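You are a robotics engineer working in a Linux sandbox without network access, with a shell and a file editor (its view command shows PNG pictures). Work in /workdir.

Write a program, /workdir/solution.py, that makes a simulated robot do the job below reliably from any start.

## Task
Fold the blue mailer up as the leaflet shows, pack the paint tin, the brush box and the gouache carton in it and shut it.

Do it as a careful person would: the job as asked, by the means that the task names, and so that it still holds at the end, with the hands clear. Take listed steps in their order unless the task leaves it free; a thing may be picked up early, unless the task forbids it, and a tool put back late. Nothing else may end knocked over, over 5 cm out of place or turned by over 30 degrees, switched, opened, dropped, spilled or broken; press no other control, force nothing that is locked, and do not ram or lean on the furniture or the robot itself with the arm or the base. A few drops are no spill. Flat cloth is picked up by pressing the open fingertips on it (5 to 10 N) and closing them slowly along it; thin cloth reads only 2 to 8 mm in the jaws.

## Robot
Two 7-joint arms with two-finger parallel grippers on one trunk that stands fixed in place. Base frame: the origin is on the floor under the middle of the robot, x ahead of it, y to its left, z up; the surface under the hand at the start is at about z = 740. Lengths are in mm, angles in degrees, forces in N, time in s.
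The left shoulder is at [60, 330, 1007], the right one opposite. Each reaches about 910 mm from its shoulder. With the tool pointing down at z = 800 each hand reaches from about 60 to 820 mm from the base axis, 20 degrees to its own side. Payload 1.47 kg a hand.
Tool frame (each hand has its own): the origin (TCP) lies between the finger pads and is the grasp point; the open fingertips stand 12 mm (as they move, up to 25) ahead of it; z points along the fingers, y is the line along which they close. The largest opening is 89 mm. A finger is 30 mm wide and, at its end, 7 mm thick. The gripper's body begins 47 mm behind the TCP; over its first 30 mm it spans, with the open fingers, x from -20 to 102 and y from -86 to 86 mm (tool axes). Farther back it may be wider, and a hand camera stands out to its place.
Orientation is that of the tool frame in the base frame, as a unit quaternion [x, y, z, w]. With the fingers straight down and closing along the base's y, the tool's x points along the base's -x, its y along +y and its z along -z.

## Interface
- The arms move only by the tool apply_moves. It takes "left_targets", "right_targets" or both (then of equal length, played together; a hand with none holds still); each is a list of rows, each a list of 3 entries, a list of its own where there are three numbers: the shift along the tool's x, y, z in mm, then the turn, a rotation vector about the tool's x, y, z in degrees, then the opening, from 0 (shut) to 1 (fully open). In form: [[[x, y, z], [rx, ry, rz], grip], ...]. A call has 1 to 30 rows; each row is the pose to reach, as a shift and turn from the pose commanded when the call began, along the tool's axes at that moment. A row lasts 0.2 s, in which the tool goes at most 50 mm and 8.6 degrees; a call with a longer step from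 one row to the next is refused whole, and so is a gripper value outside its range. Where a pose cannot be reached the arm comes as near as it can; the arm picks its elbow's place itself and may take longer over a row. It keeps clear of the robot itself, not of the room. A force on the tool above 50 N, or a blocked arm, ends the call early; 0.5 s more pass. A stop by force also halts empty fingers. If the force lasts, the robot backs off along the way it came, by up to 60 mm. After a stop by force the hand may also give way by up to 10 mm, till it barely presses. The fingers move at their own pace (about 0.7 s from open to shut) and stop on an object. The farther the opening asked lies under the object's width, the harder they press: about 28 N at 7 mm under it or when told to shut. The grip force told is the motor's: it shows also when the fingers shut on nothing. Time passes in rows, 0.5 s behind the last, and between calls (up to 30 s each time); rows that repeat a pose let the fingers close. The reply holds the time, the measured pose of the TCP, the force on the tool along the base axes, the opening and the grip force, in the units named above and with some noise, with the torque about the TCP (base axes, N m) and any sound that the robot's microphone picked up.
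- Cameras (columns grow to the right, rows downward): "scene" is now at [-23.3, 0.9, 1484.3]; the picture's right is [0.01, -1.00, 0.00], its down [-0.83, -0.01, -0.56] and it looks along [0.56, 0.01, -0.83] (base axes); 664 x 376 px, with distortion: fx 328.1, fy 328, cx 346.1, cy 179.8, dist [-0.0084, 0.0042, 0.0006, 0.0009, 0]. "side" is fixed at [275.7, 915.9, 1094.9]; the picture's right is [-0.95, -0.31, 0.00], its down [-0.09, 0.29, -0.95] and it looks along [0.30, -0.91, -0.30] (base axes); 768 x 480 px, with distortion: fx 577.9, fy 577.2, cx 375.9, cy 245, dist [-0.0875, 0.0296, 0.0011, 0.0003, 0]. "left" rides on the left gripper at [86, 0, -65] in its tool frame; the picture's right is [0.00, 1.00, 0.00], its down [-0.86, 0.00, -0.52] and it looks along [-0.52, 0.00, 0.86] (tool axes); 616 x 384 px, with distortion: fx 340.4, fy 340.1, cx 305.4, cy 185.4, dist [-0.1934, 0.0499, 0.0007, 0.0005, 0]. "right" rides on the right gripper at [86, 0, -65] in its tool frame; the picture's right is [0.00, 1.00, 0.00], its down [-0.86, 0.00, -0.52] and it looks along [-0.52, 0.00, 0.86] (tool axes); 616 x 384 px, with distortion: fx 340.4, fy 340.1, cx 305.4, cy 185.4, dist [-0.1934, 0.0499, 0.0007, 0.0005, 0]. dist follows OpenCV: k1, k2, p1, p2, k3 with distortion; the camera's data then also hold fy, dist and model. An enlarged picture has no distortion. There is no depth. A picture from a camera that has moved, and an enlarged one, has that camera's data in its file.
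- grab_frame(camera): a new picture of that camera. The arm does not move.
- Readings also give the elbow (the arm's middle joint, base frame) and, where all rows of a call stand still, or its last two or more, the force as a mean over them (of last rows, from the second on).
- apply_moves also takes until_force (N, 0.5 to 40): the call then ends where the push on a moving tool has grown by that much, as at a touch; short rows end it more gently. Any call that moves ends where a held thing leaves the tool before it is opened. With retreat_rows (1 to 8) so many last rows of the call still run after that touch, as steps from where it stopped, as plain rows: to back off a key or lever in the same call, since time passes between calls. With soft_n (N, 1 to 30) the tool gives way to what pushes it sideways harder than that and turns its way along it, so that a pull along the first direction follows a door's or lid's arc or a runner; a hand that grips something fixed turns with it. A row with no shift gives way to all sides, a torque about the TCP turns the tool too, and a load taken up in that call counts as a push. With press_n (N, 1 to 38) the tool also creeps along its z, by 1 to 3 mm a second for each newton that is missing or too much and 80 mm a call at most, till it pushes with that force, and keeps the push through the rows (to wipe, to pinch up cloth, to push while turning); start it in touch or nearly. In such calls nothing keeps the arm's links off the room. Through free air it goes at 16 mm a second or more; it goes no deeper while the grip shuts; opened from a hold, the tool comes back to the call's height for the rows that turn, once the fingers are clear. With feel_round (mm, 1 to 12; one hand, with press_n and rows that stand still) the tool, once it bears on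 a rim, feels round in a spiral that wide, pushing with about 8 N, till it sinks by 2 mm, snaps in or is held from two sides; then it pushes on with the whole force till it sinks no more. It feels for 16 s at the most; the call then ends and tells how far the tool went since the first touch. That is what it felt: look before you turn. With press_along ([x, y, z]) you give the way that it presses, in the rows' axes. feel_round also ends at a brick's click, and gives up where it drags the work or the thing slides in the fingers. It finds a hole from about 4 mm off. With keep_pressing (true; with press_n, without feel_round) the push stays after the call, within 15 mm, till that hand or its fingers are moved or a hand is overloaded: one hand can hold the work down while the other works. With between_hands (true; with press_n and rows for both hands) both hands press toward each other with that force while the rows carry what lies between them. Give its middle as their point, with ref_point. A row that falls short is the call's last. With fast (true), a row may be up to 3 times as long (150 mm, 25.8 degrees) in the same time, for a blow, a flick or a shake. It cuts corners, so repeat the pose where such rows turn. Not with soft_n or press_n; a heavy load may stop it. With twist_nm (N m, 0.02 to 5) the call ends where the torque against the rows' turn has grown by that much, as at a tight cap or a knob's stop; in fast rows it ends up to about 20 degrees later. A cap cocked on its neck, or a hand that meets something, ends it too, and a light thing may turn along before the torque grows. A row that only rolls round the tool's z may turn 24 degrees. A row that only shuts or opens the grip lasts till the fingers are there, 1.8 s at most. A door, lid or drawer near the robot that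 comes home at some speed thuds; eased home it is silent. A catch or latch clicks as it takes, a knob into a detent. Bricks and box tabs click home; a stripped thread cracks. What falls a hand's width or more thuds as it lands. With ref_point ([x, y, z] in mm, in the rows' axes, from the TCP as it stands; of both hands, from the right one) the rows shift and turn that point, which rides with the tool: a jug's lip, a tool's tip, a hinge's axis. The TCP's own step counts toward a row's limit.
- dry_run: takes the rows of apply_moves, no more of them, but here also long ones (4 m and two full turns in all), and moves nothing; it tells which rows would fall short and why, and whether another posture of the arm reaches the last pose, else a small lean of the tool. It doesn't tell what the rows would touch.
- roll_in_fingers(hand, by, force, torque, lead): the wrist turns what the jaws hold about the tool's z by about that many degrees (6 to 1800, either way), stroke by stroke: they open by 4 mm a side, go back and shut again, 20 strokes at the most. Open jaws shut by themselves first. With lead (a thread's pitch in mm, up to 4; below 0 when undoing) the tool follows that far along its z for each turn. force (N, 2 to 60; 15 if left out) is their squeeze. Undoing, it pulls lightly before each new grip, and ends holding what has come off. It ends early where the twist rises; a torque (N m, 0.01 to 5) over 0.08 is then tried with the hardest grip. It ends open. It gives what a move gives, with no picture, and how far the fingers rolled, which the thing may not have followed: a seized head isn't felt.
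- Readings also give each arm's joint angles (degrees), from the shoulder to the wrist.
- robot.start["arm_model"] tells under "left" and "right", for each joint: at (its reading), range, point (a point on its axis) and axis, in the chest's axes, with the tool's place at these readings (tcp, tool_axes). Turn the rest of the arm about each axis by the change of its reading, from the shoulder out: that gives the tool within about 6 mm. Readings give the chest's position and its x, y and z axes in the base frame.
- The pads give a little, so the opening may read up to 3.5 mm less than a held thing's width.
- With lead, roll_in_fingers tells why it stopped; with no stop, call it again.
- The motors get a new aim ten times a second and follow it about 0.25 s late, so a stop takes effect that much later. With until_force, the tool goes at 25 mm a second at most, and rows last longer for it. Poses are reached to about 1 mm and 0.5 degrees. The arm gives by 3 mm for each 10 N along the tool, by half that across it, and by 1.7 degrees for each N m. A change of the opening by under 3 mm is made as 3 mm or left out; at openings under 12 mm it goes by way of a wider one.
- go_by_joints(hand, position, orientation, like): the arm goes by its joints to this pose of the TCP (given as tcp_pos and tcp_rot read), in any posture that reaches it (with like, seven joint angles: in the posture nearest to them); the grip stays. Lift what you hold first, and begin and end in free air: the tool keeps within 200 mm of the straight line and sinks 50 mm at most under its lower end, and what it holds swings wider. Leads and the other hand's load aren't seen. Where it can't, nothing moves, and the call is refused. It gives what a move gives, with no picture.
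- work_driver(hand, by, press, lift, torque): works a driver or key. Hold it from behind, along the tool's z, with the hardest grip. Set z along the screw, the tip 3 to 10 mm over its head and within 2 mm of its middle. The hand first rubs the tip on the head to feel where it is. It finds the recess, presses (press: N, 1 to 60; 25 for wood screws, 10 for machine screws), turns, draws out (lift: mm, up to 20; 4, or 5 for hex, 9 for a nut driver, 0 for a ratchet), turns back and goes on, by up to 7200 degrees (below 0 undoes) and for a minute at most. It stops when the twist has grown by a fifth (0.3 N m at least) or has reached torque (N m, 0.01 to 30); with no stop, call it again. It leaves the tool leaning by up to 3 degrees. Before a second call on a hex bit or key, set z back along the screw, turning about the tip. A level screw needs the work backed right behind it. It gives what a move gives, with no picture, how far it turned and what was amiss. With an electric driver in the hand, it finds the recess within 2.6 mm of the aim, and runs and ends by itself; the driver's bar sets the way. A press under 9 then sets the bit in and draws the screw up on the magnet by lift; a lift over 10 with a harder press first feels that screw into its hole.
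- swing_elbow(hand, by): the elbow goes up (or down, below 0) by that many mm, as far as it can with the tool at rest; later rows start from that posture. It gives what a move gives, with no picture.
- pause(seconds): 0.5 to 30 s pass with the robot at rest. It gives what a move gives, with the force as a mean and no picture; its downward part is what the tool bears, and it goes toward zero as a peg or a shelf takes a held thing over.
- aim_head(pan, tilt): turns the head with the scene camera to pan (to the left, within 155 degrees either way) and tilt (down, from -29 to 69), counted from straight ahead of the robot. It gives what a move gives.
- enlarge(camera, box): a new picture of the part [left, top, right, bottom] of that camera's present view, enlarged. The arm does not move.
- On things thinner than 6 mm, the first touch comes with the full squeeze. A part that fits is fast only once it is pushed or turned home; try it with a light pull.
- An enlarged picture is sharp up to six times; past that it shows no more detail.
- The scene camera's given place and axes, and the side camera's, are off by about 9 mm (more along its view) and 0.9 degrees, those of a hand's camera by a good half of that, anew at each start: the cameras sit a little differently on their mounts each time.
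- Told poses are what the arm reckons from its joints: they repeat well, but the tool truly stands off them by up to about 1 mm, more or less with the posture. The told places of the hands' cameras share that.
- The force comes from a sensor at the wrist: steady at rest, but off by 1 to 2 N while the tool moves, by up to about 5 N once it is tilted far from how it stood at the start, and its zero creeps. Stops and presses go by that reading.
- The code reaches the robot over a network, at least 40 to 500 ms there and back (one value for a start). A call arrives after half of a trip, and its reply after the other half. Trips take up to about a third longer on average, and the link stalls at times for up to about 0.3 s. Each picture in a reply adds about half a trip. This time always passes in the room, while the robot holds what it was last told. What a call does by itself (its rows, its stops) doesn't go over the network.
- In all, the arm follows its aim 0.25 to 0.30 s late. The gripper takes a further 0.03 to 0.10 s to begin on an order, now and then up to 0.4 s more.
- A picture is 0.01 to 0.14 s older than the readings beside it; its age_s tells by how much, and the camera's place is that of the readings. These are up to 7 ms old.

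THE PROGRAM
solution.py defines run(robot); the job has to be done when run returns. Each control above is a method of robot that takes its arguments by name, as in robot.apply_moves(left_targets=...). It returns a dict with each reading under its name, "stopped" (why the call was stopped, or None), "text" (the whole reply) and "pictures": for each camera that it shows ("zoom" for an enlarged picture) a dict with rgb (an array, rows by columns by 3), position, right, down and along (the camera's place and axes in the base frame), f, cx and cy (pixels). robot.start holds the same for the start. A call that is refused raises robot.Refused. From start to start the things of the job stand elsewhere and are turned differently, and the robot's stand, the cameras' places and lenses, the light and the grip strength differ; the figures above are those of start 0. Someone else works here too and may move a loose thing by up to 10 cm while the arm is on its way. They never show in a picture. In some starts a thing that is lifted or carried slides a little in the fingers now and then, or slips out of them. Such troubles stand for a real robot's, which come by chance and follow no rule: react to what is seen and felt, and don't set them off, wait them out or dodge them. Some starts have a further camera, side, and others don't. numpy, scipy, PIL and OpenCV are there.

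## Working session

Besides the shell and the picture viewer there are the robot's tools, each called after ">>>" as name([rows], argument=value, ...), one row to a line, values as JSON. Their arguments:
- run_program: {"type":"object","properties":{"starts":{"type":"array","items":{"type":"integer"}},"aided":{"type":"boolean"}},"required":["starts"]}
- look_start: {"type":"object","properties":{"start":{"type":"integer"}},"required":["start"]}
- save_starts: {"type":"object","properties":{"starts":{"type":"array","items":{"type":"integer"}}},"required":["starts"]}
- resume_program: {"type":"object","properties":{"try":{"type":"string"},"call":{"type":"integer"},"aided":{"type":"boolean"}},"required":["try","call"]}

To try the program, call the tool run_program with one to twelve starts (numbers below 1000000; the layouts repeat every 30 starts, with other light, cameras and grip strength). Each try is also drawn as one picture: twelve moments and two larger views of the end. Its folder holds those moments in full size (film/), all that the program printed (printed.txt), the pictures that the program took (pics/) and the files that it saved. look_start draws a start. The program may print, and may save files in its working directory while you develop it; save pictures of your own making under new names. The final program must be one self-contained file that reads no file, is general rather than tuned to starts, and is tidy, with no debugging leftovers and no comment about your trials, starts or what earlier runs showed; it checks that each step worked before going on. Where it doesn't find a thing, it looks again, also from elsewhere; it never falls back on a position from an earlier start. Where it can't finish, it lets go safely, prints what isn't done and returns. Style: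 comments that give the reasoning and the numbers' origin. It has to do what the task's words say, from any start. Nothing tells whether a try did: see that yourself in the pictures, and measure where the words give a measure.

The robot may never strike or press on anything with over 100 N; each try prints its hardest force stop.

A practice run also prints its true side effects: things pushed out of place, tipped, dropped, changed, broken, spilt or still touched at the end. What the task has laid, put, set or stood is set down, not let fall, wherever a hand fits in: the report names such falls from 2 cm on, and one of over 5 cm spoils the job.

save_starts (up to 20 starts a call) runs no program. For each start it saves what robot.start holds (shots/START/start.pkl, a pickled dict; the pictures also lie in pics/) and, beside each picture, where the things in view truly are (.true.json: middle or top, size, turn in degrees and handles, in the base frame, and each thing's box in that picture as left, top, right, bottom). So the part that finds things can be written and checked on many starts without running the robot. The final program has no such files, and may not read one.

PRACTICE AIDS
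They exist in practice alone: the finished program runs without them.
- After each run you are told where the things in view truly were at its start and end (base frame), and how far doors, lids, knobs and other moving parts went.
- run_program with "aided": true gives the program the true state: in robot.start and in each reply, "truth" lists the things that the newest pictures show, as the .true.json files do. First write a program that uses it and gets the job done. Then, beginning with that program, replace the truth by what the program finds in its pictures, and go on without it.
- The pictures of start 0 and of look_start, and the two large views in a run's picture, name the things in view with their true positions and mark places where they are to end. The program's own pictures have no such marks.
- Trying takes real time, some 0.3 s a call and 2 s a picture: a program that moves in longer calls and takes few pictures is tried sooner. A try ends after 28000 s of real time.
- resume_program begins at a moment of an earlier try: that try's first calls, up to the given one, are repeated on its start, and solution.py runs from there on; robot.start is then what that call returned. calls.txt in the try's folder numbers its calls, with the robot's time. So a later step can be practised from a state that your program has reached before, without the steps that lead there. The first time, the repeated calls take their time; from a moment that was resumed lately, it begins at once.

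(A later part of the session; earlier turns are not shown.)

>>> run_program(starts=[146,147,148,149,150,151,152,153,154,155,156,168])

```text
start 146: the program ran to its end; ended at 923 s after 381 calls; force stops 0; side effects: none; picture: runs/112_start146/film.png
truly, at the start (base frame, mm): blue mailer middle [382.0, 194.0, 741.0], turned -82.0 degrees; paint tin middle [544.0, -235.0, 757.0], turned 91.0 degrees; blue mailer inside top [386.0, 195.0, 743.0], turned -82.0 degrees; brush box middle [622.0, -234.0, 757.0], turned 91.0 degrees; gouache carton middle [689.0, -233.0, 757.0], turned 91.0 degrees; blue mailer back wall middle [477.0, 207.0, 741.0], turned to -0.0 degrees (shut 90.0, open 0.0); blue mailer right back ear middle [493.0, 81.0, 741.0], turned to 0.0 degrees (shut 90.0, open 0.0); blue mailer front wall middle [287.0, 181.0, 741.0], turned to 0.0 degrees (shut 90.0, open 0.0); blue mailer right outer wall middle [401.0, 57.0, 741.0], turned to 0.0 degrees (shut 90.0, open 0.0); blue mailer right inner wall middle [411.0, -17.0, 741.0], turned to 0.0 degrees (shut 90.0, open 0.0); blue mailer left back ear middle [458.0, 334.0, 741.0], turned to 0.0 degrees (shut 90.0, open 0.0); blue mailer left outer wall middle [363.0, 331.0, 741.0], turned to 0.0 degrees (shut 90.0, open 0.0); blue mailer lid middle [571.0, 220.0, 741.0], turned to -0.0 degrees (shut 90.0, open 0.0); blue mailer right wall top middle [406.0, 20.0, 741.0], turned to 0.0 degrees (shut 90.0, open 0.0); goods board middle [614.0, -234.0, 744.0], turned 91.0 degrees; blue mailer right front ear middle [306.0, 55.0, 741.0], turned to -0.0 degrees (shut 90.0, open 0.0)
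truly, at the end (base frame, mm): blue mailer middle [454.0, 140.0, 741.0], turned -94.0 degrees; paint tin middle [453.0, 141.0, 751.0], turned 86.0 degrees; blue mailer inside top [458.0, 140.0, 743.0], turned -94.0 degrees; brush box middle [454.0, 142.0, 767.0], turned 86.0 degrees; gouache carton middle [453.0, 142.0, 783.0], turned 86.0 degrees; blue mailer left wall top middle [461.0, 240.0, 810.0], turned to 92.0 degrees (shut 90.0, open 0.0); blue mailer left front ear middle [426.0, 243.0, 775.0], turned to 89.5 degrees (shut 90.0, open 0.0); blue mailer left outer wall middle [461.0, 244.0, 776.0], turned to 89.6 degrees (shut 90.0, open 0.0); blue mailer left lid wing middle [461.0, 233.0, 782.0], turned to 89.2 degrees (shut 90.0, open 0.0); blue mailer left inner wall middle [460.0, 237.0, 776.0], turned to 87.4 degrees (shut 90.0, open 0.0); blue mailer left back ear middle [494.0, 238.0, 774.0], turned to 89.6 degrees (shut 90.0, open 0.0); goods board middle [614.0, -234.0, 744.0], turned 91.0 degrees; blue mailer lid middle [454.0, 140.0, 808.0], turned to 91.1 degrees (shut 90.0, open 0.0); blue mailer right wall top middle [448.0, 40.0, 811.0], turned to 88.2 degrees (shut 90.0, open 0.0); blue mailer front wall middle [392.0, 144.0, 776.0], turned to 89.3 degrees (shut 90.0, open 0.0); blue mailer tuck flap middle [395.0, 144.0, 775.0], turned to 88.5 degrees (shut 90.0, open 0.0)
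truly, parts that move: blue mailer back wall turns from 90 (shut) to 0 (open) degrees: -0 at the start, -0 to 96.3 on the way, 91.1 at the end; blue mailer right back ear turns from 90 (shut) to 0 (open) degrees: 0 at the start, -16 to 138.8 on the way, 89.6 at the end; blue mailer front wall turns from 90 (shut) to 0 (open) degrees: 0 at the start, 0 to 105.7 on the way, 89.3 at the end; blue mailer right outer wall turns from 90 (shut) to 0 (open) degrees: 0 at the start, 0 to 90.3 on the way, 89.6 at the end; blue mailer right inner wall turns from 90 (shut) to 0 (open) degrees: 0 at the start, 0 to 117.5 on the way, 91.2 at the end; blue mailer left back ear turns from 90 (shut) to 0 (open) degrees: 0 at the start, -35.3 to 139.6 on the way, 89.6 at the end; blue mailer left outer wall turns from 90 (shut) to 0 (open) degrees: 0 at the start, -0.1 to 90 on the way, 89.6 at the end; blue mailer lid turns from 90 (shut) to 0 (open) degrees: -0 at the start, -93.5 to 91.1 on the way, 91.1 at the end
The mailer is folded, packed and shut.

start 147: the program ran to its end; ended at 762 s after 383 calls; force stops 0; side effects: none; picture: runs/112_start147/film.png
truly, at the start (base frame, mm): blue mailer middle [503.0, 281.0, 741.0], turned -80.0 degrees; paint tin middle [452.0, -251.0, 757.0], turned -169.0 degrees; blue mailer inside top [507.0, 282.0, 743.0], turned -80.0 degrees; brush box middle [437.0, -175.0, 757.0], turned -169.0 degrees; gouache carton middle [424.0, -109.0, 757.0], turned -169.0 degrees; blue mailer front wall middle [409.0, 264.0, 741.0], turned to 0.0 degrees (shut 90.0, open 0.0); blue mailer right front ear middle [433.0, 139.0, 741.0], turned to -0.0 degrees (shut 90.0, open 0.0); blue mailer left front ear middle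 [387.0, 389.0, 741.0], turned to -0.0 degrees (shut 90.0, open 0.0); blue mailer right outer wall middle [528.0, 145.0, 741.0], turned to 0.0 degrees (shut 90.0, open 0.0); blue mailer left outer wall middle [478.0, 417.0, 741.0], turned to 0.0 degrees (shut 90.0, open 0.0); blue mailer back wall middle [598.0, 298.0, 741.0], turned to -0.0 degrees (shut 90.0, open 0.0); goods board middle [439.0, -183.0, 744.0], turned -169.0 degrees; blue mailer right wall top middle [535.0, 108.0, 741.0], turned to 0.0 degrees (shut 90.0, open 0.0); blue mailer left wall top middle [471.0, 454.0, 741.0], turned to 0.0 degrees (shut 90.0, open 0.0); blue mailer right back ear middle [619.0, 173.0, 741.0], turned to 0.0 degrees (shut 90.0, open 0.0); blue mailer left back ear middle [573.0, 424.0, 741.0], turned to 0.0 degrees (shut 90.0, open 0.0)
truly, at the end (base frame, mm): blue mailer middle [458.0, 136.0, 741.0], turned -93.0 degrees; paint tin middle [456.0, 136.0, 751.0], turned -93.0 degrees; blue mailer inside top [462.0, 136.0, 743.0], turned -93.0 degrees; brush box middle [458.0, 137.0, 767.0], turned -93.0 degrees; gouache carton middle [457.0, 136.0, 783.0], turned -93.0 degrees; goods board middle [439.0, -183.0, 744.0], turned -169.0 degrees; blue mailer left wall top middle [463.0, 236.0, 810.0], turned to 90.5 degrees (shut 90.0, open 0.0); blue mailer left front ear middle [429.0, 238.0, 775.0], turned to 89.5 degrees (shut 90.0, open 0.0); blue mailer left outer wall middle [463.0, 240.0, 776.0], turned to 89.6 degrees (shut 90.0, open 0.0); blue mailer left lid wing middle [463.0, 228.0, 782.0], turned to 89.2 degrees (shut 90.0, open 0.0); blue mailer left inner wall middle [463.0, 232.0, 776.0], turned to 88.9 degrees (shut 90.0, open 0.0); blue mailer left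 back ear middle [496.0, 234.0, 774.0], turned to 89.6 degrees (shut 90.0, open 0.0); blue mailer lid middle [458.0, 136.0, 808.0], turned to 91.1 degrees (shut 90.0, open 0.0); blue mailer right wall top middle [452.0, 36.0, 811.0], turned to 85.7 degrees (shut 90.0, open 0.0); blue mailer front wall middle [396.0, 139.0, 776.0], turned to 89.3 degrees (shut 90.0, open 0.0); blue mailer tuck flap middle [399.0, 139.0, 775.0], turned to 88.5 degrees (shut 90.0, open 0.0)
truly, parts that move: blue mailer front wall turns from 90 (shut) to 0 (open) degrees: 0 at the start, 0 to 106 on the way, 89.3 at the end; blue mailer right front ear turns from 90 (shut) to 0 (open) degrees: -0 at the start, -0 to 137.5 on the way, 89.5 at the end; blue mailer left front ear turns from 90 (shut) to 0 (open) degrees: -0 at the start, -0 to 131.7 on the way, 89.5 at the end; blue mailer right outer wall turns from 90 (shut) to 0 (open) degrees: 0 at the start, 0 to 90.4 on the way, 89.6 at the end; blue mailer left outer wall turns from 90 (shut) to 0 (open) degrees: 0 at the start, 0 to 89.9 on the way, 89.6 at the end; blue mailer back wall turns from 90 (shut) to 0 (open) degrees: -0 at the start, -0 to 91.1 on the way, 91.1 at the end; blue mailer right wall top turns from 90 (shut) to 0 (open) degrees: 0 at the start, 0 to 87.7 on the way, 85.7 at the end; blue mailer left wall top turns from 90 (shut) to 0 (open) degrees: 0 at the start, 0 to 98.1 on the way, 90.5 at the end
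The mailer is folded, packed and shut.

start 148: the program ran to its end; ended at 831 s after 370 calls; force stops 0; side effects: none; picture: runs/112_start148/film.png
truly, at the start (base frame, mm): blue mailer middle [427.0, 207.0, 741.0], turned -105.0 degrees; paint tin middle [501.0, -261.0, 757.0], turned -160.0 degrees; blue mailer inside top [431.0, 206.0, 743.0], turned -105.0 degrees; brush box middle [474.0, -187.0, 757.0], turned -160.0 degrees; gouache carton middle [451.0, -125.0, 757.0], turned -160.0 degrees; blue mailer back wall middle [520.0, 181.0, 741.0], turned to -0.0 degrees (shut 90.0, open 0.0); blue mailer left outer wall middle [464.0, 340.0, 741.0], turned to 0.0 degrees (shut 90.0, open 0.0); blue mailer left back ear middle [552.0, 304.0, 741.0], turned to 0.0 degrees (shut 90.0, open 0.0); goods board middle [476.0, -195.0, 744.0], turned -160.0 degrees; blue mailer left wall top middle [474.0, 376.0, 741.0], turned to 0.0 degrees (shut 90.0, open 0.0); blue mailer front wall middle [335.0, 232.0, 741.0], turned to 0.0 degrees (shut 90.0, open 0.0); blue mailer left front ear middle [370.0, 355.0, 741.0], turned to -0.0 degrees (shut 90.0, open 0.0); blue mailer left inner wall middle [484.0, 412.0, 741.0], turned to 0.0 degrees (shut 90.0, open 0.0); blue mailer lid middle [611.0, 156.0, 741.0], turned to -0.0 degrees (shut 90.0, open 0.0); blue mailer left lid wing middle [642.0, 270.0, 741.0], turned to 0.0 degrees (shut 90.0, open 0.0); blue mailer right back ear middle [484.0, 59.0, 741.0], turned to 0.0 degrees (shut 90.0, open 0.0)
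truly, at the end (base frame, mm): blue mailer middle [451.0, 142.0, 741.0], turned -94.0 degrees; paint tin middle [451.0, 141.0, 751.0], turned -94.0 degrees; blue mailer inside top [455.0, 141.0, 743.0], turned -94.0 degrees; brush box middle [452.0, 145.0, 767.0], turned -95.0 degrees; gouache carton middle [451.0, 143.0, 783.0], turned -95.0 degrees; goods board middle [476.0, -195.0, 744.0], turned -160.0 degrees; blue mailer left wall top middle [458.0, 242.0, 810.0], turned to 91.3 degrees (shut 90.0, open 0.0); blue mailer left front ear middle [424.0, 244.0, 775.0], turned to 89.5 degrees (shut 90.0, open 0.0); blue mailer left outer wall middle [459.0, 245.0, 776.0], turned to 89.6 degrees (shut 90.0, open 0.0); blue mailer left lid wing middle [459.0, 234.0, 782.0], turned to 89.2 degrees (shut 90.0, open 0.0); blue mailer left inner wall middle [458.0, 238.0, 776.0], turned to 88.1 degrees (shut 90.0, open 0.0); blue mailer left back ear middle [492.0, 239.0, 774.0], turned to 89.6 degrees (shut 90.0, open 0.0); blue mailer lid middle [451.0, 142.0, 808.0], turned to 91.1 degrees (shut 90.0, open 0.0); blue mailer front wall middle [389.0, 146.0, 776.0], turned to 89.3 degrees (shut 90.0, open 0.0); blue mailer right wall top middle [443.0, 42.0, 811.0], turned to 87.6 degrees (shut 90.0, open 0.0); blue mailer tuck flap middle [392.0, 146.0, 775.0], turned to 88.5 degrees (shut 90.0, open 0.0)
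truly, parts that move: blue mailer back wall turns from 90 (shut) to 0 (open) degrees: -0 at the start, -0 to 95.1 on the way, 91.1 at the end; blue mailer left outer wall turns from 90 (shut) to 0 (open) degrees: 0 at the start, -0.1 to 90.3 on the way, 89.6 at the end; blue mailer left back ear turns from 90 (shut) to 0 (open) degrees: 0 at the start, -36.5 to 138.1 on the way, 89.6 at the end; blue mailer left wall top turns from 90 (shut) to 0 (open) degrees: 0 at the start, 0 to 98.1 on the way, 91.3 at the end; blue mailer front wall turns from 90 (shut) to 0 (open) degrees: 0 at the start, 0 to 104.3 on the way, 89.3 at the end; blue mailer left front ear turns from 90 (shut) to 0 (open) degrees: -0 at the start, -0 to 138.9 on the way, 89.5 at the end; blue mailer left inner wall turns from 90 (shut) to 0 (open) degrees: 0 at the start, 0 to 108.7 on the way, 88.1 at the end; blue mailer lid turns from 90 (shut) to 0 (open) degrees: -0 at the start, -93.9 to 91.1 on the way, 91.1 at the end
The mailer is folded, packed and shut.

start 149: the program ran to its end; ended at 768 s after 367 calls; force stops 0; side effects: none; picture: runs/112_start149/film.png
truly, at the start (base frame, mm): blue mailer middle [496.0, 196.0, 741.0], turned -43.0 degrees; paint tin middle [592.0, -233.0, 757.0], turned -171.0 degrees; blue mailer inside top [499.0, 199.0, 743.0], turned -43.0 degrees; brush box middle [580.0, -155.0, 757.0], turned -171.0 degrees; gouache carton middle [569.0, -89.0, 757.0], turned -171.0 degrees; blue mailer front wall middle [431.0, 125.0, 741.0], turned to 0.0 degrees (shut 90.0, open 0.0); blue mailer left front ear middle [338.0, 213.0, 741.0], turned to -0.0 degrees (shut 90.0, open 0.0); goods board middle [581.0, -163.0, 744.0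], turned -171.0 degrees; blue mailer left outer wall middle [395.0, 289.0, 741.0], turned to 0.0 degrees (shut 90.0, open 0.0); blue mailer left wall top middle [367.0, 315.0, 741.0], turned to 0.0 degrees (shut 90.0, open 0.0); blue mailer back wall middle [562.0, 266.0, 741.0], turned to -0.0 degrees (shut 90.0, open 0.0); blue mailer right front ear middle [526.0, 40.0, 741.0], turned to -0.0 degrees (shut 90.0, open 0.0); blue mailer left back ear middle [467.0, 352.0, 741.0], turned to 0.0 degrees (shut 90.0, open 0.0); blue mailer right outer wall middle [598.0, 102.0, 741.0], turned to 0.0 degrees (shut 90.0, open 0.0); blue mailer left inner wall middle [340.0, 340.0, 741.0], turned to 0.0 degrees (shut 90.0, open 0.0); blue mailer right wall top middle [625.0, 76.0, 741.0], turned to 0.0 degrees (shut 90.0, open 0.0)
truly, at the end (base frame, mm): blue mailer middle [456.0, 140.0, 741.0], turned -94.0 degrees; paint tin middle [455.0, 140.0, 751.0], turned -94.0 degrees; blue mailer inside top [460.0, 139.0, 743.0], turned -94.0 degrees; brush box middle [456.0, 143.0, 767.0], turned -94.0 degrees; gouache carton middle [456.0, 141.0, 783.0], turned -95.0 degrees; blue mailer left wall top middle [463.0, 240.0, 810.0], turned to 91.4 degrees (shut 90.0, open 0.0); blue mailer left front ear middle [429.0, 242.0, 775.0], turned to 89.5 degrees (shut 90.0, open 0.0); blue mailer left outer wall middle [463.0, 243.0, 776.0], turned to 89.6 degrees (shut 90.0, open 0.0); blue mailer left lid wing middle [463.0, 232.0, 782.0], turned to 89.2 degrees (shut 90.0, open 0.0); blue mailer left inner wall middle [463.0, 236.0, 776.0], turned to 88.0 degrees (shut 90.0, open 0.0); blue mailer left back ear middle [496.0, 237.0, 774.0], turned to 89.6 degrees (shut 90.0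, open 0.0); goods board middle [581.0, -163.0, 744.0], turned -171.0 degrees; blue mailer lid middle [456.0, 140.0, 808.0], turned to 91.1 degrees (shut 90.0, open 0.0); blue mailer right wall top middle [448.0, 40.0, 811.0], turned to 86.2 degrees (shut 90.0, open 0.0); blue mailer front wall middle [394.0, 144.0, 776.0], turned to 89.3 degrees (shut 90.0, open 0.0); blue mailer tuck flap middle [397.0, 144.0, 775.0], turned to 88.5 degrees (shut 90.0, open 0.0)
truly, parts that move: blue mailer front wall turns from 90 (shut) to 0 (open) degrees: 0 at the start, 0 to 105.3 on the way, 89.3 at the end; blue mailer left front ear turns from 90 (shut) to 0 (open) degrees: -0 at the start, -0 to 136.9 on the way, 89.5 at the end; blue mailer left outer wall turns from 90 (shut) to 0 (open) degrees: 0 at the start, -0.1 to 89.8 on the way, 89.6 at the end; blue mailer left wall top turns from 90 (shut) to 0 (open) degrees: 0 at the start, -0.1 to 98.1 on the way, 91.4 at the end; blue mailer back wall turns from 90 (shut) to 0 (open) degrees: -0 at the start, -0 to 91.3 on the way, 91.1 at the end; blue mailer right front ear turns from 90 (shut) to 0 (open) degrees: -0 at the start, -0.1 to 139.2 on the way, 89.5 at the end; blue mailer left back ear turns from 90 (shut) to 0 (open) degrees: 0 at the start, -27.8 to 136.5 on the way, 89.6 at the end; blue mailer right outer wall turns from 90 (shut) to 0 (open) degrees: 0 at the start, 0 to 90.4 on the way, 89.6 at the end
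The mailer is folded, packed and shut.

start 150: the program ran to its end; ended at 822 s after 377 calls; force stops 0; side effects: none; picture: runs/112_start150/film.png
truly, at the start (base frame, mm): blue mailer middle [510.0, 226.0, 741.0], turned -120.0 degrees; paint tin middle [546.0, -226.0, 757.0], turned -57.0 degrees; blue mailer inside top [514.0, 224.0, 743.0], turned -120.0 degrees; brush box middle [480.0, -268.0, 757.0], turned -57.0 degrees; gouache carton middle [424.0, -304.0, 757.0], turned -57.0 degrees; goods board middle [487.0, -264.0, 744.0], turned -57.0 degrees; blue mailer right front ear middle [365.0, 163.0, 741.0], turned to -0.0 degrees (shut 90.0, open 0.0); blue mailer right outer wall middle [441.0, 107.0, 741.0], turned to 0.0 degrees (shut 90.0, open 0.0); blue mailer front wall middle [427.0, 274.0, 741.0], turned to 0.0 degrees (shut 90.0, open 0.0); blue mailer right wall top middle [422.0, 74.0, 741.0], turned to 0.0 degrees (shut 90.0, open 0.0); blue mailer right inner wall middle [404.0, 42.0, 741.0], turned to 0.0 degrees (shut 90.0, open 0.0); blue mailer right back ear middle [529.0, 69.0, 741.0], turned to 0.0 degrees (shut 90.0, open 0.0); blue mailer back wall middle [594.0, 178.0, 741.0], turned to -0.0 degrees (shut 90.0, open 0.0); blue mailer left front ear middle [492.0, 384.0, 741.0], turned to -0.0 degrees (shut 90.0, open 0.0); blue mailer left outer wall middle [579.0, 346.0, 741.0], turned to 0.0 degrees (shut 90.0, open 0.0); blue mailer right lid wing middle [617.0, 29.0, 741.0], turned to 0.0 degrees (shut 90.0, open 0.0)
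truly, at the end (base frame, mm): blue mailer middle [452.0, 137.0, 741.0], turned -95.0 degrees; paint tin middle [450.0, 137.0, 751.0], turned -95.0 degrees; blue mailer inside top [456.0, 137.0, 743.0], turned -95.0 degrees; brush box middle [451.0, 140.0, 767.0], turned -95.0 degrees; gouache carton middle [451.0, 139.0, 783.0], turned -95.0 degrees; goods board middle [487.0, -264.0, 744.0], turned -57.0 degrees; blue mailer left wall top middle [460.0, 237.0, 810.0], turned to 92.9 degrees (shut 90.0, open 0.0); blue mailer left front ear middle [426.0, 240.0, 775.0], turned to 89.5 degrees (shut 90.0, open 0.0); blue mailer left outer wall middle [460.0, 241.0, 776.0], turned to 89.6 degrees (shut 90.0, open 0.0); blue mailer left lid wing middle [460.0, 229.0, 782.0], turned to 89.2 degrees (shut 90.0, open 0.0); blue mailer left inner wall middle [460.0, 233.0, 776.0], turned to 86.5 degrees (shut 90.0, open 0.0); blue mailer left back ear middle [493.0, 234.0, 774.0], turned to 89.6 degrees (shut 90.0, open 0.0); blue mailer lid middle [452.0, 137.0, 808.0], turned to 91.1 degrees (shut 90.0, open 0.0); blue mailer right wall top middle [444.0, 37.0, 811.0], turned to 86.8 degrees (shut 90.0, open 0.0); blue mailer front wall middle [390.0, 142.0, 776.0], turned to 89.3 degrees (shut 90.0, open 0.0); blue mailer tuck flap middle [393.0, 142.0, 775.0], turned to 88.5 degrees (shut 90.0, open 0.0)
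truly, parts that move: blue mailer right front ear turns from 90 (shut) to 0 (open) degrees: -0 at the start, -0 to 138.4 on the way, 89.5 at the end; blue mailer right outer wall turns from 90 (shut) to 0 (open) degrees: 0 at the start, 0 to 90.3 on the way, 89.6 at the end; blue mailer front wall turns from 90 (shut) to 0 (open) degrees: 0 at the start, 0 to 105.5 on the way, 89.3 at the end; blue mailer right wall top turns from 90 (shut) to 0 (open) degrees: 0 at the start, 0 to 87.5 on the way, 86.8 at the end; blue mailer right inner wall turns from 90 (shut) to 0 (open) degrees: 0 at the start, 0 to 110.2 on the way, 92.6 at the end; blue mailer right back ear turns from 90 (shut) to 0 (open) degrees: 0 at the start, -22.9 to 141 on the way, 89.6 at the end; blue mailer back wall turns from 90 (shut) to 0 (open) degrees: -0 at the start, -0 to 97.7 on the way, 91.1 at the end; blue mailer left front ear turns from 90 (shut) to 0 (open) degrees: -0 at the start, -0.2 to 137.3 on the way, 89.5 at the end
Trouble in packing the gouache carton: the gouache carton is not where it seemed to be.
The mailer is folded, packed and shut.

start 151: the program ran to its end; ended at 797 s after 380 calls; force stops 0; side effects: none; picture: runs/112_start151/film.png
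truly, at the start (base frame, mm): blue mailer middle [410.0, 220.0, 741.0], turned -149.0 degrees; paint tin middle [503.0, -342.0, 757.0], turned -174.0 degrees; blue mailer inside top [412.0, 217.0, 743.0], turned -149.0 degrees; brush box middle [495.0, -264.0, 757.0], turned -174.0 degrees; gouache carton middle [489.0, -198.0, 757.0], turned -174.0 degrees; goods board middle [496.0, -272.0, 744.0], turned -174.0 degrees; blue mailer back wall middle [460.0, 138.0, 741.0], turned to -0.0 degrees (shut 90.0, open 0.0); blue mailer lid middle [508.0, 57.0, 741.0], turned to 0.0 degrees (shut 90.0, open 0.0); blue mailer right back ear middle [350.0, 73.0, 741.0], turned to 0.0 degrees (shut 90.0, open 0.0); blue mailer left back ear middle [568.0, 205.0, 741.0], turned to 0.0 degrees (shut 90.0, open 0.0); blue mailer right outer wall middle [292.0, 149.0, 741.0], turned to -0.0 degrees (shut 90.0, open 0.0); blue mailer right lid wing middle [408.0, -4.0, 741.0], turned to 0.0 degrees (shut 90.0, open 0.0); blue mailer left outer wall middle [529.0, 291.0, 741.0], turned to 0.0 degrees (shut 90.0, open 0.0); blue mailer front wall middle [361.0, 302.0, 741.0], turned to 0.0 degrees (shut 90.0, open 0.0); blue mailer left lid wing middle [610.0, 117.0, 741.0], turned to 0.0 degrees (shut 90.0, open 0.0); blue mailer right wall top middle [260.0, 130.0, 741.0], turned to 0.0 degrees (shut 90.0, open 0.0)
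truly, at the end (base frame, mm): blue mailer middle [455.0, 141.0, 741.0], turned -94.0 degrees; paint tin middle [454.0, 141.0, 751.0], turned -94.0 degrees; blue mailer inside top [459.0, 141.0, 743.0], turned -94.0 degrees; brush box middle [454.0, 143.0, 767.0], turned -94.0 degrees; gouache carton middle [454.0, 142.0, 783.0], turned -94.0 degrees; goods board middle [496.0, -272.0, 744.0], turned -174.0 degrees; blue mailer left wall top middle [461.0, 241.0, 810.0], turned to 93.3 degrees (shut 90.0, open 0.0); blue mailer left front ear middle [427.0, 243.0, 775.0], turned to 89.5 degrees (shut 90.0, open 0.0); blue mailer left outer wall middle [462.0, 244.0, 776.0], turned to 89.6 degrees (shut 90.0, open 0.0); blue mailer left lid wing middle [462.0, 233.0, 782.0], turned to 89.2 degrees (shut 90.0, open 0.0); blue mailer left inner wall middle [461.0, 237.0, 776.0], turned to 86.1 degrees (shut 90.0, open 0.0); blue mailer left back ear middle [494.0, 239.0, 774.0], turned to 89.6 degrees (shut 90.0, open 0.0); blue mailer lid middle [455.0, 141.0, 808.0], turned to 91.1 degrees (shut 90.0, open 0.0); blue mailer right wall top middle [448.0, 41.0, 811.0], turned to 87.0 degrees (shut 90.0, open 0.0); blue mailer front wall middle [393.0, 145.0, 776.0], turned to 89.3 degrees (shut 90.0, open 0.0); blue mailer tuck flap middle [396.0, 145.0, 775.0], turned to 88.5 degrees (shut 90.0, open 0.0)
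truly, parts that move: blue mailer back wall turns from 90 (shut) to 0 (open) degrees: -0 at the start, -0 to 97.6 on the way, 91.1 at the end; blue mailer lid turns from 90 (shut) to 0 (open) degrees: 0 at the start, -93.7 to 91.1 on the way, 91.1 at the end; blue mailer right back ear turns from 90 (shut) to 0 (open) degrees: 0 at the start, -18.6 to 137.2 on the way, 89.5 at the end; blue mailer left back ear turns from 90 (shut) to 0 (open) degrees: 0 at the start, -39.7 to 138.2 on the way, 89.6 at the end; blue mailer right outer wall turns from 90 (shut) to 0 (open) degrees: -0 at the start, -0 to 90.4 on the way, 89.6 at the end; blue mailer right lid wing turns from 90 (shut) to 0 (open) degrees: 0 at the start, 0 to 172 on the way, 89.2 at the end; blue mailer left outer wall turns from 90 (shut) to 0 (open) degrees: 0 at the start, 0 to 90.1 on the way, 89.6 at the end; blue mailer front wall turns from 90 (shut) to 0 (open) degrees: 0 at the start, 0 to 106.3 on the way, 89.3 at the end
The mailer is folded, packed and shut.

start 152: the program ran to its end; ended at 716 s after 363 calls; force stops 0; side effects: none; picture: runs/112_start152/film.png
truly, at the start (base frame, mm): blue mailer middle [402.0, 117.0, 741.0], turned -103.0 degrees; paint tin middle [336.0, -410.0, 757.0], turned 132.0 degrees; blue mailer inside top [406.0, 116.0, 743.0], turned -103.0 degrees; brush box middle [394.0, -358.0, 757.0], turned 132.0 degrees; gouache carton middle [444.0, -314.0, 757.0], turned 132.0 degrees; goods board middle [388.0, -363.0, 744.0], turned 132.0 degrees; blue mailer lid middle [588.0, 75.0, 741.0], turned to -0.0 degrees (shut 90.0, open 0.0); blue mailer back wall middle [496.0, 96.0, 741.0], turned to -0.0 degrees (shut 90.0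, open 0.0); blue mailer tuck flap middle [676.0, 55.0, 741.0], turned to -0.0 degrees (shut 90.0, open 0.0); blue mailer left lid wing middle [614.0, 190.0, 741.0], turned to 0.0 degrees (shut 90.0, open 0.0); blue mailer right lid wing middle [562.0, -40.0, 741.0], turned to 0.0 degrees (shut 90.0, open 0.0); blue mailer left back ear middle [522.0, 221.0, 741.0], turned to 0.0 degrees (shut 90.0, open 0.0); blue mailer right back ear middle [466.0, -28.0, 741.0], turned to 0.0 degrees (shut 90.0, open 0.0); blue mailer left outer wall middle [432.0, 251.0, 741.0], turned to 0.0 degrees (shut 90.0, open 0.0); blue mailer right outer wall middle [372.0, -18.0, 741.0], turned to 0.0 degrees (shut 90.0, open 0.0); blue mailer left wall top middle [440.0, 288.0, 741.0], turned to 0.0 degrees (shut 90.0, open 0.0)
truly, at the end (base frame, mm): blue mailer middle [456.0, 139.0, 741.0], turned -94.0 degrees; paint tin middle [455.0, 140.0, 751.0], turned 86.0 degrees; blue mailer inside top [460.0, 139.0, 743.0], turned -94.0 degrees; brush box middle [456.0, 140.0, 767.0], turned 87.0 degrees; gouache carton middle [455.0, 139.0, 783.0], turned 86.0 degrees; goods board middle [388.0, -363.0, 744.0], turned 132.0 degrees; blue mailer left wall top middle [462.0, 239.0, 810.0], turned to 92.4 degrees (shut 90.0, open 0.0); blue mailer left front ear middle [428.0, 241.0, 775.0], turned to 89.5 degrees (shut 90.0, open 0.0); blue mailer left outer wall middle [462.0, 243.0, 776.0], turned to 89.6 degrees (shut 90.0, open 0.0); blue mailer left lid wing middle [463.0, 231.0, 782.0], turned to 89.2 degrees (shut 90.0, open 0.0); blue mailer left inner wall middle [462.0, 235.0, 776.0], turned to 87.0 degrees (shut 90.0, open 0.0); blue mailer left back ear middle [495.0, 237.0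, 774.0], turned to 89.6 degrees (shut 90.0, open 0.0); blue mailer lid middle [456.0, 139.0, 808.0], turned to 91.1 degrees (shut 90.0, open 0.0); yellow painting smock middle [689.0, 682.0, 772.0], its own corners (two of the hem, then the upper outer ends) [[684.0, 761.0, 741.0], [694.0, 689.0, 741.0], [591.0, 633.0, 741.0], [766.0, 737.0, 741.0]], the middle of its top edge [667.0, 599.0, 745.0], 20% lying open; blue mailer right wall top middle [449.0, 39.0, 811.0], turned to 85.1 degrees (shut 90.0, open 0.0); blue mailer front wall middle [394.0, 143.0, 776.0], turned to 89.3 degrees (shut 90.0, open 0.0)
truly, parts that move: blue mailer lid turns from 90 (shut) to 0 (open) degrees: -0 at the start, -93.4 to 91.1 on the way, 91.1 at the end; blue mailer back wall turns from 90 (shut) to 0 (open) degrees: -0 at the start, -0 to 93.5 on the way, 91.1 at the end; blue mailer tuck flap turns from 90 (shut) to 0 (open) degrees: -0 at the start, -1.2 to 120.4 on the way, 88.5 at the end; blue mailer left lid wing turns from 90 (shut) to 0 (open) degrees: 0 at the start, -2.3 to 172 on the way, 89.2 at the end; blue mailer right lid wing turns from 90 (shut) to 0 (open) degrees: 0 at the start, 0 to 172 on the way, 89.2 at the end; blue mailer left back ear turns from 90 (shut) to 0 (open) degrees: 0 at the start, -27.8 to 136.8 on the way, 89.6 at the end; blue mailer right back ear turns from 90 (shut) to 0 (open) degrees: 0 at the start, -12.2 to 138 on the way, 89.6 at the end; blue mailer left outer wall turns from 90 (shut) to 0 (open) degrees: 0 at the start, -0.1 to 90.2 on the way, 89.6 at the end
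The mailer is folded, packed and shut.

start 153: the program ran to its end; ended at 784 s after 374 calls; force stops 0; side effects: none; picture: runs/112_start153/film.png
truly, at the start (base frame, mm): blue mailer middle [581.0, 254.0, 741.0], turned -71.0 degrees; paint tin middle [638.0, -282.0, 757.0], turned 142.0 degrees; blue mailer inside top [585.0, 256.0, 743.0], turned -71.0 degrees; brush box middle [686.0, -221.0, 757.0], turned 142.0 degrees; gouache carton middle [727.0, -168.0, 757.0], turned 142.0 degrees; blue mailer front wall middle [491.0, 223.0, 741.0], turned to 0.0 degrees (shut 90.0, open 0.0); blue mailer right front ear middle [533.0, 103.0, 741.0], turned to -0.0 degrees (shut 90.0, open 0.0); blue mailer right outer wall middle [626.0, 124.0, 741.0], turned to 0.0 degrees (shut 90.0, open 0.0); blue mailer left front ear middle [451.0, 345.0, 741.0], turned to -0.0 degrees (shut 90.0, open 0.0); blue mailer back wall middle [672.0, 285.0, 741.0], turned to -0.0 degrees (shut 90.0, open 0.0); blue mailer left outer wall middle [537.0, 385.0, 741.0], turned to 0.0 degrees (shut 90.0, open 0.0); blue mailer right wall top middle [638.0, 88.0, 741.0], turned to 0.0 degrees (shut 90.0, open 0.0); goods board middle [681.0, -227.0, 744.0], turned 142.0 degrees; blue mailer right back ear middle [712.0, 164.0, 741.0], turned to 0.0 degrees (shut 90.0, open 0.0); blue mailer left wall top middle [525.0, 421.0, 741.0], turned to 0.0 degrees (shut 90.0, open 0.0); blue mailer right inner wall middle [650.0, 53.0, 741.0], turned to 0.0 degrees (shut 90.0, open 0.0)
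truly, at the end (base frame, mm): blue mailer middle [456.0, 141.0, 741.0], turned -95.0 degrees; paint tin middle [453.0, 141.0, 751.0], turned 85.0 degrees; blue mailer inside top [460.0, 141.0, 743.0], turned -95.0 degrees; brush box middle [453.0, 144.0, 767.0], turned 85.0 degrees; gouache carton middle [453.0, 143.0, 783.0], turned 85.0 degrees; blue mailer left wall top middle [464.0, 241.0, 810.0], turned to 92.9 degrees (shut 90.0, open 0.0); blue mailer left front ear middle [430.0, 244.0, 775.0], turned to 89.5 degrees (shut 90.0, open 0.0); blue mailer left outer wall middle [464.0, 245.0, 776.0], turned to 89.6 degrees (shut 90.0, open 0.0); blue mailer left lid wing middle [464.0, 233.0, 782.0], turned to 89.2 degrees (shut 90.0, open 0.0); blue mailer left inner wall middle [464.0, 238.0, 776.0], turned to 86.5 degrees (shut 90.0, open 0.0); blue mailer left back ear middle [497.0, 239.0, 774.0], turned to 89.6 degrees (shut 90.0, open 0.0); goods board middle [681.0, -227.0, 744.0], turned 142.0 degrees; blue mailer lid middle [456.0, 141.0, 808.0], turned to 91.1 degrees (shut 90.0, open 0.0); blue mailer front wall middle [394.0, 146.0, 776.0], turned to 89.3 degrees (shut 90.0, open 0.0); blue mailer right wall top middle [448.0, 42.0, 811.0], turned to 89.4 degrees (shut 90.0, open 0.0); blue mailer tuck flap middle [397.0, 146.0, 775.0], turned to 88.5 degrees (shut 90.0, open 0.0)
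truly, parts that move: blue mailer front wall turns from 90 (shut) to 0 (open) degrees: 0 at the start, 0 to 104.2 on the way, 89.3 at the end; blue mailer right front ear turns from 90 (shut) to 0 (open) degrees: -0 at the start, -0 to 136.9 on the way, 89.5 at the end; blue mailer right outer wall turns from 90 (shut) to 0 (open) degrees: 0 at the start, 0 to 90.3 on the way, 89.6 at the end; blue mailer left front ear turns from 90 (shut) to 0 (open) degrees: -0 at the start, -0 to 138.6 on the way, 89.5 at the end; blue mailer back wall turns from 90 (shut) to 0 (open) degrees: -0 at the start, -0 to 93.4 on the way, 91.1 at the end; blue mailer left outer wall turns from 90 (shut) to 0 (open) degrees: 0 at the start, 0 to 90.2 on the way, 89.6 at the end; blue mailer right wall top turns from 90 (shut) to 0 (open) degrees: 0 at the start, 0 to 90.4 on the way, 89.4 at the end; blue mailer right back ear turns from 90 (shut) to 0 (open) degrees: 0 at the start, -36.7 to 140.8 on the way, 89.6 at the end
Trouble in packing the gouache carton: the gouache carton is not where it seemed to be.
The mailer is folded, packed and shut.

start 154: the program ran to its end; ended at 845 s after 361 calls; force stops 0; side effects: none; picture: runs/112_start154/film.png
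truly, at the start (base frame, mm): blue mailer middle [595.0, 258.0, 741.0], turned -88.0 degrees; paint tin middle [517.0, -137.0, 757.0], turned 2.0 degrees; blue mailer inside top [599.0, 258.0, 743.0], turned -88.0 degrees; brush box middle [520.0, -214.0, 757.0], turned 2.0 degrees; gouache carton middle [523.0, -281.0, 757.0], turned 2.0 degrees; goods board middle [520.0, -206.0, 744.0], turned 2.0 degrees; blue mailer front wall middle [499.0, 255.0, 741.0], turned to 0.0 degrees (shut 90.0, open 0.0); blue mailer right front ear middle [505.0, 128.0, 741.0], turned to -0.0 degrees (shut 90.0, open 0.0); blue mailer left front ear middle [496.0, 383.0, 741.0], turned to -0.0 degrees (shut 90.0, open 0.0); blue mailer right outer wall middle [599.0, 120.0, 741.0], turned to 0.0 degrees (shut 90.0, open 0.0); blue mailer left outer wall middle [591.0, 396.0, 741.0], turned to 0.0 degrees (shut 90.0, open 0.0); blue mailer right wall top middle [601.0, 82.0, 741.0], turned to 0.0 degrees (shut 90.0, open 0.0); blue mailer back wall middle [691.0, 261.0, 741.0], turned to -0.0 degrees (shut 90.0, open 0.0); blue mailer right inner wall middle [602.0, 45.0, 741.0], turned to 0.0 degrees (shut 90.0, open 0.0); blue mailer left wall top middle [589.0, 434.0, 741.0], turned to 0.0 degrees (shut 90.0, open 0.0); blue mailer right back ear middle [694.0, 134.0, 741.0], turned to 0.0 degrees (shut 90.0, open 0.0)
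truly, at the end (base frame, mm): blue mailer middle [456.0, 140.0, 741.0], turned -93.0 degrees; paint tin middle [456.0, 140.0, 751.0], turned 87.0 degrees; blue mailer inside top [460.0, 140.0, 743.0], turned -93.0 degrees; brush box middle [456.0, 141.0, 767.0], turned 87.0 degrees; gouache carton middle [457.0, 141.0, 783.0], turned 87.0 degrees; goods board middle [520.0, -206.0, 744.0], turned 2.0 degrees; blue mailer left wall top middle [462.0, 240.0, 810.0], turned to 92.7 degrees (shut 90.0, open 0.0); blue mailer left front ear middle [428.0, 242.0, 775.0], turned to 89.5 degrees (shut 90.0, open 0.0); blue mailer left outer wall middle [463.0, 244.0, 776.0], turned to 89.6 degrees (shut 90.0, open 0.0); blue mailer left lid wing middle [463.0, 232.0, 782.0], turned to 89.2 degrees (shut 90.0, open 0.0); blue mailer left inner wall middle [462.0, 236.0, 776.0], turned to 86.7 degrees (shut 90.0, open 0.0); blue mailer left back ear middle [496.0, 238.0, 774.0], turned to 89.6 degrees (shut 90.0, open 0.0); blue mailer lid middle [457.0, 140.0, 808.0], turned to 91.1 degrees (shut 90.0, open 0.0); blue mailer right wall top middle [451.0, 40.0, 811.0], turned to 88.8 degrees (shut 90.0, open 0.0); blue mailer front wall middle [395.0, 144.0, 776.0], turned to 89.3 degrees (shut 90.0, open 0.0); blue mailer tuck flap middle [398.0, 144.0, 775.0], turned to 88.5 degrees (shut 90.0, open 0.0)
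truly, parts that move: blue mailer front wall turns from 90 (shut) to 0 (open) degrees: 0 at the start, 0 to 106.3 on the way, 89.3 at the end; blue mailer right front ear turns from 90 (shut) to 0 (open) degrees: -0 at the start, -0.1 to 135.4 on the way, 89.5 at the end; blue mailer left front ear turns from 90 (shut) to 0 (open) degrees: -0 at the start, -0 to 136.3 on the way, 89.5 at the end; blue mailer right outer wall turns from 90 (shut) to 0 (open) degrees: 0 at the start, 0 to 90.3 on the way, 89.6 at the end; blue mailer left outer wall turns from 90 (shut) to 0 (open) degrees: 0 at the start, -0.1 to 90.3 on the way, 89.6 at the end; blue mailer right wall top turns from 90 (shut) to 0 (open) degrees: 0 at the start, 0 to 89.6 on the way, 88.8 at the end; blue mailer back wall turns from 90 (shut) to 0 (open) degrees: -0 at the start, -0 to 92.5 on the way, 91.1 at the end; blue mailer right inner wall turns from 90 (shut) to 0 (open) degrees: 0 at the start, 0 to 110.2 on the way, 90.6 at the end
The mailer is folded, packed and shut.

start 155: the program ran to its end; ended at 774 s after 384 calls; force stops 0; side effects: none; picture: runs/112_start155/film.png
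truly, at the start (base frame, mm): blue mailer middle [579.0, 260.0, 741.0], turned -72.0 degrees; paint tin middle [557.0, -137.0, 757.0], turned 12.0 degrees; blue mailer inside top [583.0, 261.0, 743.0], turned -72.0 degrees; brush box middle [572.0, -214.0, 757.0], turned 12.0 degrees; gouache carton middle [586.0, -279.0, 757.0], turned 12.0 degrees; goods board middle [571.0, -206.0, 744.0], turned 12.0 degrees; blue mailer front wall middle [488.0, 230.0, 741.0], turned to 0.0 degrees (shut 90.0, open 0.0); blue mailer right front ear middle [529.0, 109.0, 741.0], turned to -0.0 degrees (shut 90.0, open 0.0); blue mailer left front ear middle [449.0, 351.0, 741.0], turned to -0.0 degrees (shut 90.0, open 0.0); blue mailer right outer wall middle [622.0, 129.0, 741.0], turned to 0.0 degrees (shut 90.0, open 0.0); blue mailer right inner wall middle [646.0, 57.0, 741.0], turned to 0.0 degrees (shut 90.0, open 0.0); blue mailer right wall top middle [634.0, 93.0, 741.0], turned to 0.0 degrees (shut 90.0, open 0.0); blue mailer left outer wall middle [536.0, 391.0, 741.0], turned to 0.0 degrees (shut 90.0, open 0.0); blue mailer back wall middle [670.0, 290.0, 741.0], turned to -0.0 degrees (shut 90.0, open 0.0); blue mailer left wall top middle [524.0, 427.0, 741.0], turned to 0.0 degrees (shut 90.0, open 0.0); blue mailer right back ear middle [709.0, 168.0, 741.0], turned to 0.0 degrees (shut 90.0, open 0.0)
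truly, at the end (base frame, mm): blue mailer middle [455.0, 139.0, 741.0], turned -94.0 degrees; paint tin middle [455.0, 137.0, 751.0], turned 86.0 degrees; blue mailer inside top [459.0, 139.0, 743.0], turned -94.0 degrees; brush box middle [455.0, 142.0, 767.0], turned 86.0 degrees; gouache carton middle [455.0, 140.0, 783.0], turned 86.0 degrees; blue mailer left wall top middle [463.0, 239.0, 810.0], turned to 90.9 degrees (shut 90.0, open 0.0); blue mailer left front ear middle [429.0, 242.0, 775.0], turned to 89.5 degrees (shut 90.0, open 0.0); goods board middle [571.0, -206.0, 744.0], turned 12.0 degrees; blue mailer left outer wall middle [463.0, 242.0, 776.0], turned to 89.6 degrees (shut 90.0, open 0.0); blue mailer left lid wing middle [463.0, 231.0, 782.0], turned to 89.6 degrees (shut 90.0, open 0.0); blue mailer left inner wall middle [463.0, 235.0, 776.0], turned to 88.5 degrees (shut 90.0, open 0.0); blue mailer left back ear middle [496.0, 236.0, 774.0], turned to 89.6 degrees (shut 90.0, open 0.0); blue mailer lid middle [456.0, 139.0, 808.0], turned to 91.1 degrees (shut 90.0, open 0.0); blue mailer right wall top middle [448.0, 39.0, 811.0], turned to 88.5 degrees (shut 90.0, open 0.0); blue mailer front wall middle [394.0, 144.0, 776.0], turned to 89.3 degrees (shut 90.0, open 0.0); blue mailer tuck flap middle [397.0, 144.0, 775.0], turned to 88.5 degrees (shut 90.0, open 0.0)
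truly, parts that move: blue mailer front wall turns from 90 (shut) to 0 (open) degrees: 0 at the start, 0 to 104.3 on the way, 89.3 at the end; blue mailer right front ear turns from 90 (shut) to 0 (open) degrees: -0 at the start, -0.1 to 138.8 on the way, 89.5 at the end; blue mailer left front ear turns from 90 (shut) to 0 (open) degrees: -0 at the start, -0 to 133.9 on the way, 89.5 at the end; blue mailer right outer wall turns from 90 (shut) to 0 (open) degrees: 0 at the start, 0 to 90.3 on the way, 89.6 at the end; blue mailer right inner wall turns from 90 (shut) to 0 (open) degrees: 0 at the start, 0 to 114.5 on the way, 90.9 at the end; blue mailer right wall top turns from 90 (shut) to 0 (open) degrees: 0 at the start, 0 to 91 on the way, 88.5 at the end; blue mailer left outer wall turns from 90 (shut) to 0 (open) degrees: 0 at the start, 0 to 90 on the way, 89.6 at the end; blue mailer back wall turns from 90 (shut) to 0 (open) degrees: -0 at the start, -0 to 91.1 on the way, 91.1 at the end
The mailer is folded, packed and shut.

start 156: the program ran to its end; ended at 755 s after 368 calls; force stops 0; side effects: none; picture: runs/112_start156/film.png
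truly, at the start (base frame, mm): blue mailer middle [481.0, 225.0, 741.0], turned -81.0 degrees; paint tin middle [537.0, -127.0, 757.0], turned -58.0 degrees; blue mailer inside top [485.0, 225.0, 743.0], turned -81.0 degrees; brush box middle [471.0, -169.0, 757.0], turned -58.0 degrees; gouache carton middle [414.0, -204.0, 757.0], turned -58.0 degrees; goods board middle [477.0, -164.0, 744.0], turned -58.0 degrees; blue mailer front wall middle [386.0, 210.0, 741.0], turned to 0.0 degrees (shut 90.0, open 0.0); blue mailer right front ear middle [407.0, 84.0, 741.0], turned to -0.0 degrees (shut 90.0, open 0.0); blue mailer right inner wall middle [513.0, 14.0, 741.0], turned to 0.0 degrees (shut 90.0, open 0.0); blue mailer right outer wall middle [502.0, 88.0, 741.0], turned to 0.0 degrees (shut 90.0, open 0.0); blue mailer right wall top middle [508.0, 51.0, 741.0], turned to 0.0 degrees (shut 90.0, open 0.0); blue mailer back wall middle [576.0, 239.0, 741.0], turned to -0.0 degrees (shut 90.0, open 0.0); blue mailer left front ear middle [368.0, 336.0, 741.0], turned to -0.0 degrees (shut 90.0, open 0.0); blue mailer right back ear middle [594.0, 113.0, 741.0], turned to 0.0 degrees (shut 90.0, open 0.0); blue mailer left outer wall middle [460.0, 361.0, 741.0], turned to 0.0 degrees (shut 90.0, open 0.0); blue mailer left wall top middle [454.0, 399.0, 741.0], turned to 0.0 degrees (shut 90.0, open 0.0)
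truly, at the end (base frame, mm): blue mailer middle [460.0, 140.0, 741.0], turned -94.0 degrees; paint tin middle [461.0, 140.0, 751.0], turned -94.0 degrees; blue mailer inside top [464.0, 139.0, 743.0], turned -94.0 degrees; brush box middle [462.0, 140.0, 767.0], turned -94.0 degrees; gouache carton middle [462.0, 141.0, 783.0], turned -93.0 degrees; blue mailer left wall top middle [467.0, 240.0, 810.0], turned to 92.4 degrees (shut 90.0, open 0.0); goods board middle [477.0, -164.0, 744.0], turned -58.0 degrees; blue mailer left front ear middle [433.0, 242.0, 775.0], turned to 89.5 degrees (shut 90.0, open 0.0); blue mailer left outer wall middle [467.0, 243.0, 776.0], turned to 89.6 degrees (shut 90.0, open 0.0); blue mailer left lid wing middle [467.0, 232.0, 782.0], turned to 89.4 degrees (shut 90.0, open 0.0); blue mailer left inner wall middle [467.0, 236.0, 776.0], turned to 87.0 degrees (shut 90.0, open 0.0); blue mailer left back ear middle [500.0, 237.0, 774.0], turned to 89.6 degrees (shut 90.0, open 0.0); blue mailer lid middle [461.0, 140.0, 808.0], turned to 91.1 degrees (shut 90.0, open 0.0); blue mailer right wall top middle [454.0, 40.0, 811.0], turned to 88.3 degrees (shut 90.0, open 0.0); blue mailer front wall middle [398.0, 144.0, 776.0], turned to 89.3 degrees (shut 90.0, open 0.0); blue mailer tuck flap middle [401.0, 143.0, 775.0], turned to 88.5 degrees (shut 90.0, open 0.0)
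truly, parts that move: blue mailer front wall turns from 90 (shut) to 0 (open) degrees: 0 at the start, 0 to 106.3 on the way, 89.3 at the end; blue mailer right front ear turns from 90 (shut) to 0 (open) degrees: -0 at the start, -0 to 137.3 on the way, 89.5 at the end; blue mailer right inner wall turns from 90 (shut) to 0 (open) degrees: 0 at the start, 0 to 110.7 on the way, 91.1 at the end; blue mailer right outer wall turns from 90 (shut) to 0 (open) degrees: 0 at the start, 0 to 90.3 on the way, 89.6 at the end; blue mailer right wall top turns from 90 (shut) to 0 (open) degrees: 0 at the start, 0 to 90.8 on the way, 88.3 at the end; blue mailer back wall turns from 90 (shut) to 0 (open) degrees: -0 at the start, -0 to 91.1 on the way, 91.1 at the end; blue mailer left front ear turns from 90 (shut) to 0 (open) degrees: -0 at the start, -0 to 136.5 on the way, 89.5 at the end; blue mailer right back ear turns from 90 (shut) to 0 (open) degrees: 0 at the start, -21.8 to 141.6 on the way, 89.5 at the end
The mailer is folded, packed and shut.

start 168: the program ran to its end; ended at 725 s after 361 calls; force stops 0; side effects: none; picture: runs/112_start168/film.png
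truly, at the start (base frame, mm): blue mailer middle [471.0, 167.0, 741.0], turned -76.0 degrees; paint tin middle [552.0, -297.0, 757.0], turned 174.0 degrees; blue mailer inside top [475.0, 168.0, 743.0], turned -76.0 degrees; brush box middle [560.0, -219.0, 757.0], turned 174.0 degrees; gouache carton middle [567.0, -153.0, 757.0], turned 174.0 degrees; blue mailer front wall middle [378.0, 144.0, 741.0], turned to 0.0 degrees (shut 90.0, open 0.0); blue mailer back wall middle [564.0, 190.0, 741.0], turned to -0.0 degrees (shut 90.0, open 0.0); goods board middle [559.0, -227.0, 744.0], turned 174.0 degrees; blue mailer left front ear middle [348.0, 268.0, 741.0], turned to -0.0 degrees (shut 90.0, open 0.0); blue mailer left outer wall middle [438.0, 301.0, 741.0], turned to 0.0 degrees (shut 90.0, open 0.0); blue mailer right front ear middle [409.0, 20.0, 741.0], turned to -0.0 degrees (shut 90.0, open 0.0); blue mailer right outer wall middle [504.0, 33.0, 741.0], turned to 0.0 degrees (shut 90.0, open 0.0); blue mailer right inner wall middle [522.0, -40.0, 741.0], turned to 0.0 degrees (shut 90.0, open 0.0); blue mailer left wall top middle [429.0, 337.0, 741.0], turned to 0.0 degrees (shut 90.0, open 0.0); blue mailer left back ear middle [532.0, 313.0, 741.0], turned to 0.0 degrees (shut 90.0, open 0.0); blue mailer right wall top middle [513.0, -4.0, 741.0], turned to 0.0 degrees (shut 90.0, open 0.0)
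truly, at the end (base frame, mm): blue mailer middle [453.0, 140.0, 741.0], turned -94.0 degrees; paint tin middle [452.0, 137.0, 751.0], turned -94.0 degrees; blue mailer inside top [457.0, 139.0, 743.0], turned -94.0 degrees; brush box middle [453.0, 139.0, 767.0], turned 86.0 degrees; gouache carton middle [453.0, 139.0, 783.0], turned 86.0 degrees; blue mailer left wall top middle [461.0, 240.0, 810.0], turned to 92.9 degrees (shut 90.0, open 0.0); goods board middle [559.0, -227.0, 744.0], turned 174.0 degrees; blue mailer left front ear middle [426.0, 242.0, 775.0], turned to 89.5 degrees (shut 90.0, open 0.0); blue mailer left outer wall middle [461.0, 243.0, 776.0], turned to 89.6 degrees (shut 90.0, open 0.0); blue mailer left lid wing middle [461.0, 232.0, 782.0], turned to 89.2 degrees (shut 90.0, open 0.0); blue mailer left inner wall middle [460.0, 236.0, 776.0], turned to 86.5 degrees (shut 90.0, open 0.0); blue mailer left back ear middle [494.0, 237.0, 774.0], turned to 89.6 degrees (shut 90.0, open 0.0); blue mailer lid middle [454.0, 140.0, 808.0], turned to 91.1 degrees (shut 90.0, open 0.0); blue mailer right wall top middle [446.0, 40.0, 811.0], turned to 89.1 degrees (shut 90.0, open 0.0); blue mailer front wall middle [392.0, 144.0, 776.0], turned to 89.3 degrees (shut 90.0, open 0.0); blue mailer tuck flap middle [395.0, 144.0, 775.0], turned to 88.5 degrees (shut 90.0, open 0.0)
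truly, parts that move: blue mailer front wall turns from 90 (shut) to 0 (open) degrees: 0 at the start, 0 to 105.8 on the way, 89.3 at the end; blue mailer back wall turns from 90 (shut) to 0 (open) degrees: -0 at the start, -0 to 98 on the way, 91.1 at the end; blue mailer left front ear turns from 90 (shut) to 0 (open) degrees: -0 at the start, -0 to 138.6 on the way, 89.5 at the end; blue mailer left outer wall turns from 90 (shut) to 0 (open) degrees: 0 at the start, 0 to 90 on the way, 89.6 at the end; blue mailer right front ear turns from 90 (shut) to 0 (open) degrees: -0 at the start, -0.1 to 137.3 on the way, 89.5 at the end; blue mailer right outer wall turns from 90 (shut) to 0 (open) degrees: 0 at the start, 0 to 90.3 on the way, 89.6 at the end; blue mailer right inner wall turns from 90 (shut) to 0 (open) degrees: 0 at the start, 0 to 113.3 on the way, 90.3 at the end; blue mailer left wall top turns from 90 (shut) to 0 (open) degrees: 0 at the start, -0.1 to 98.1 on the way, 92.9 at the end
The mailer is folded, packed and shut.
```

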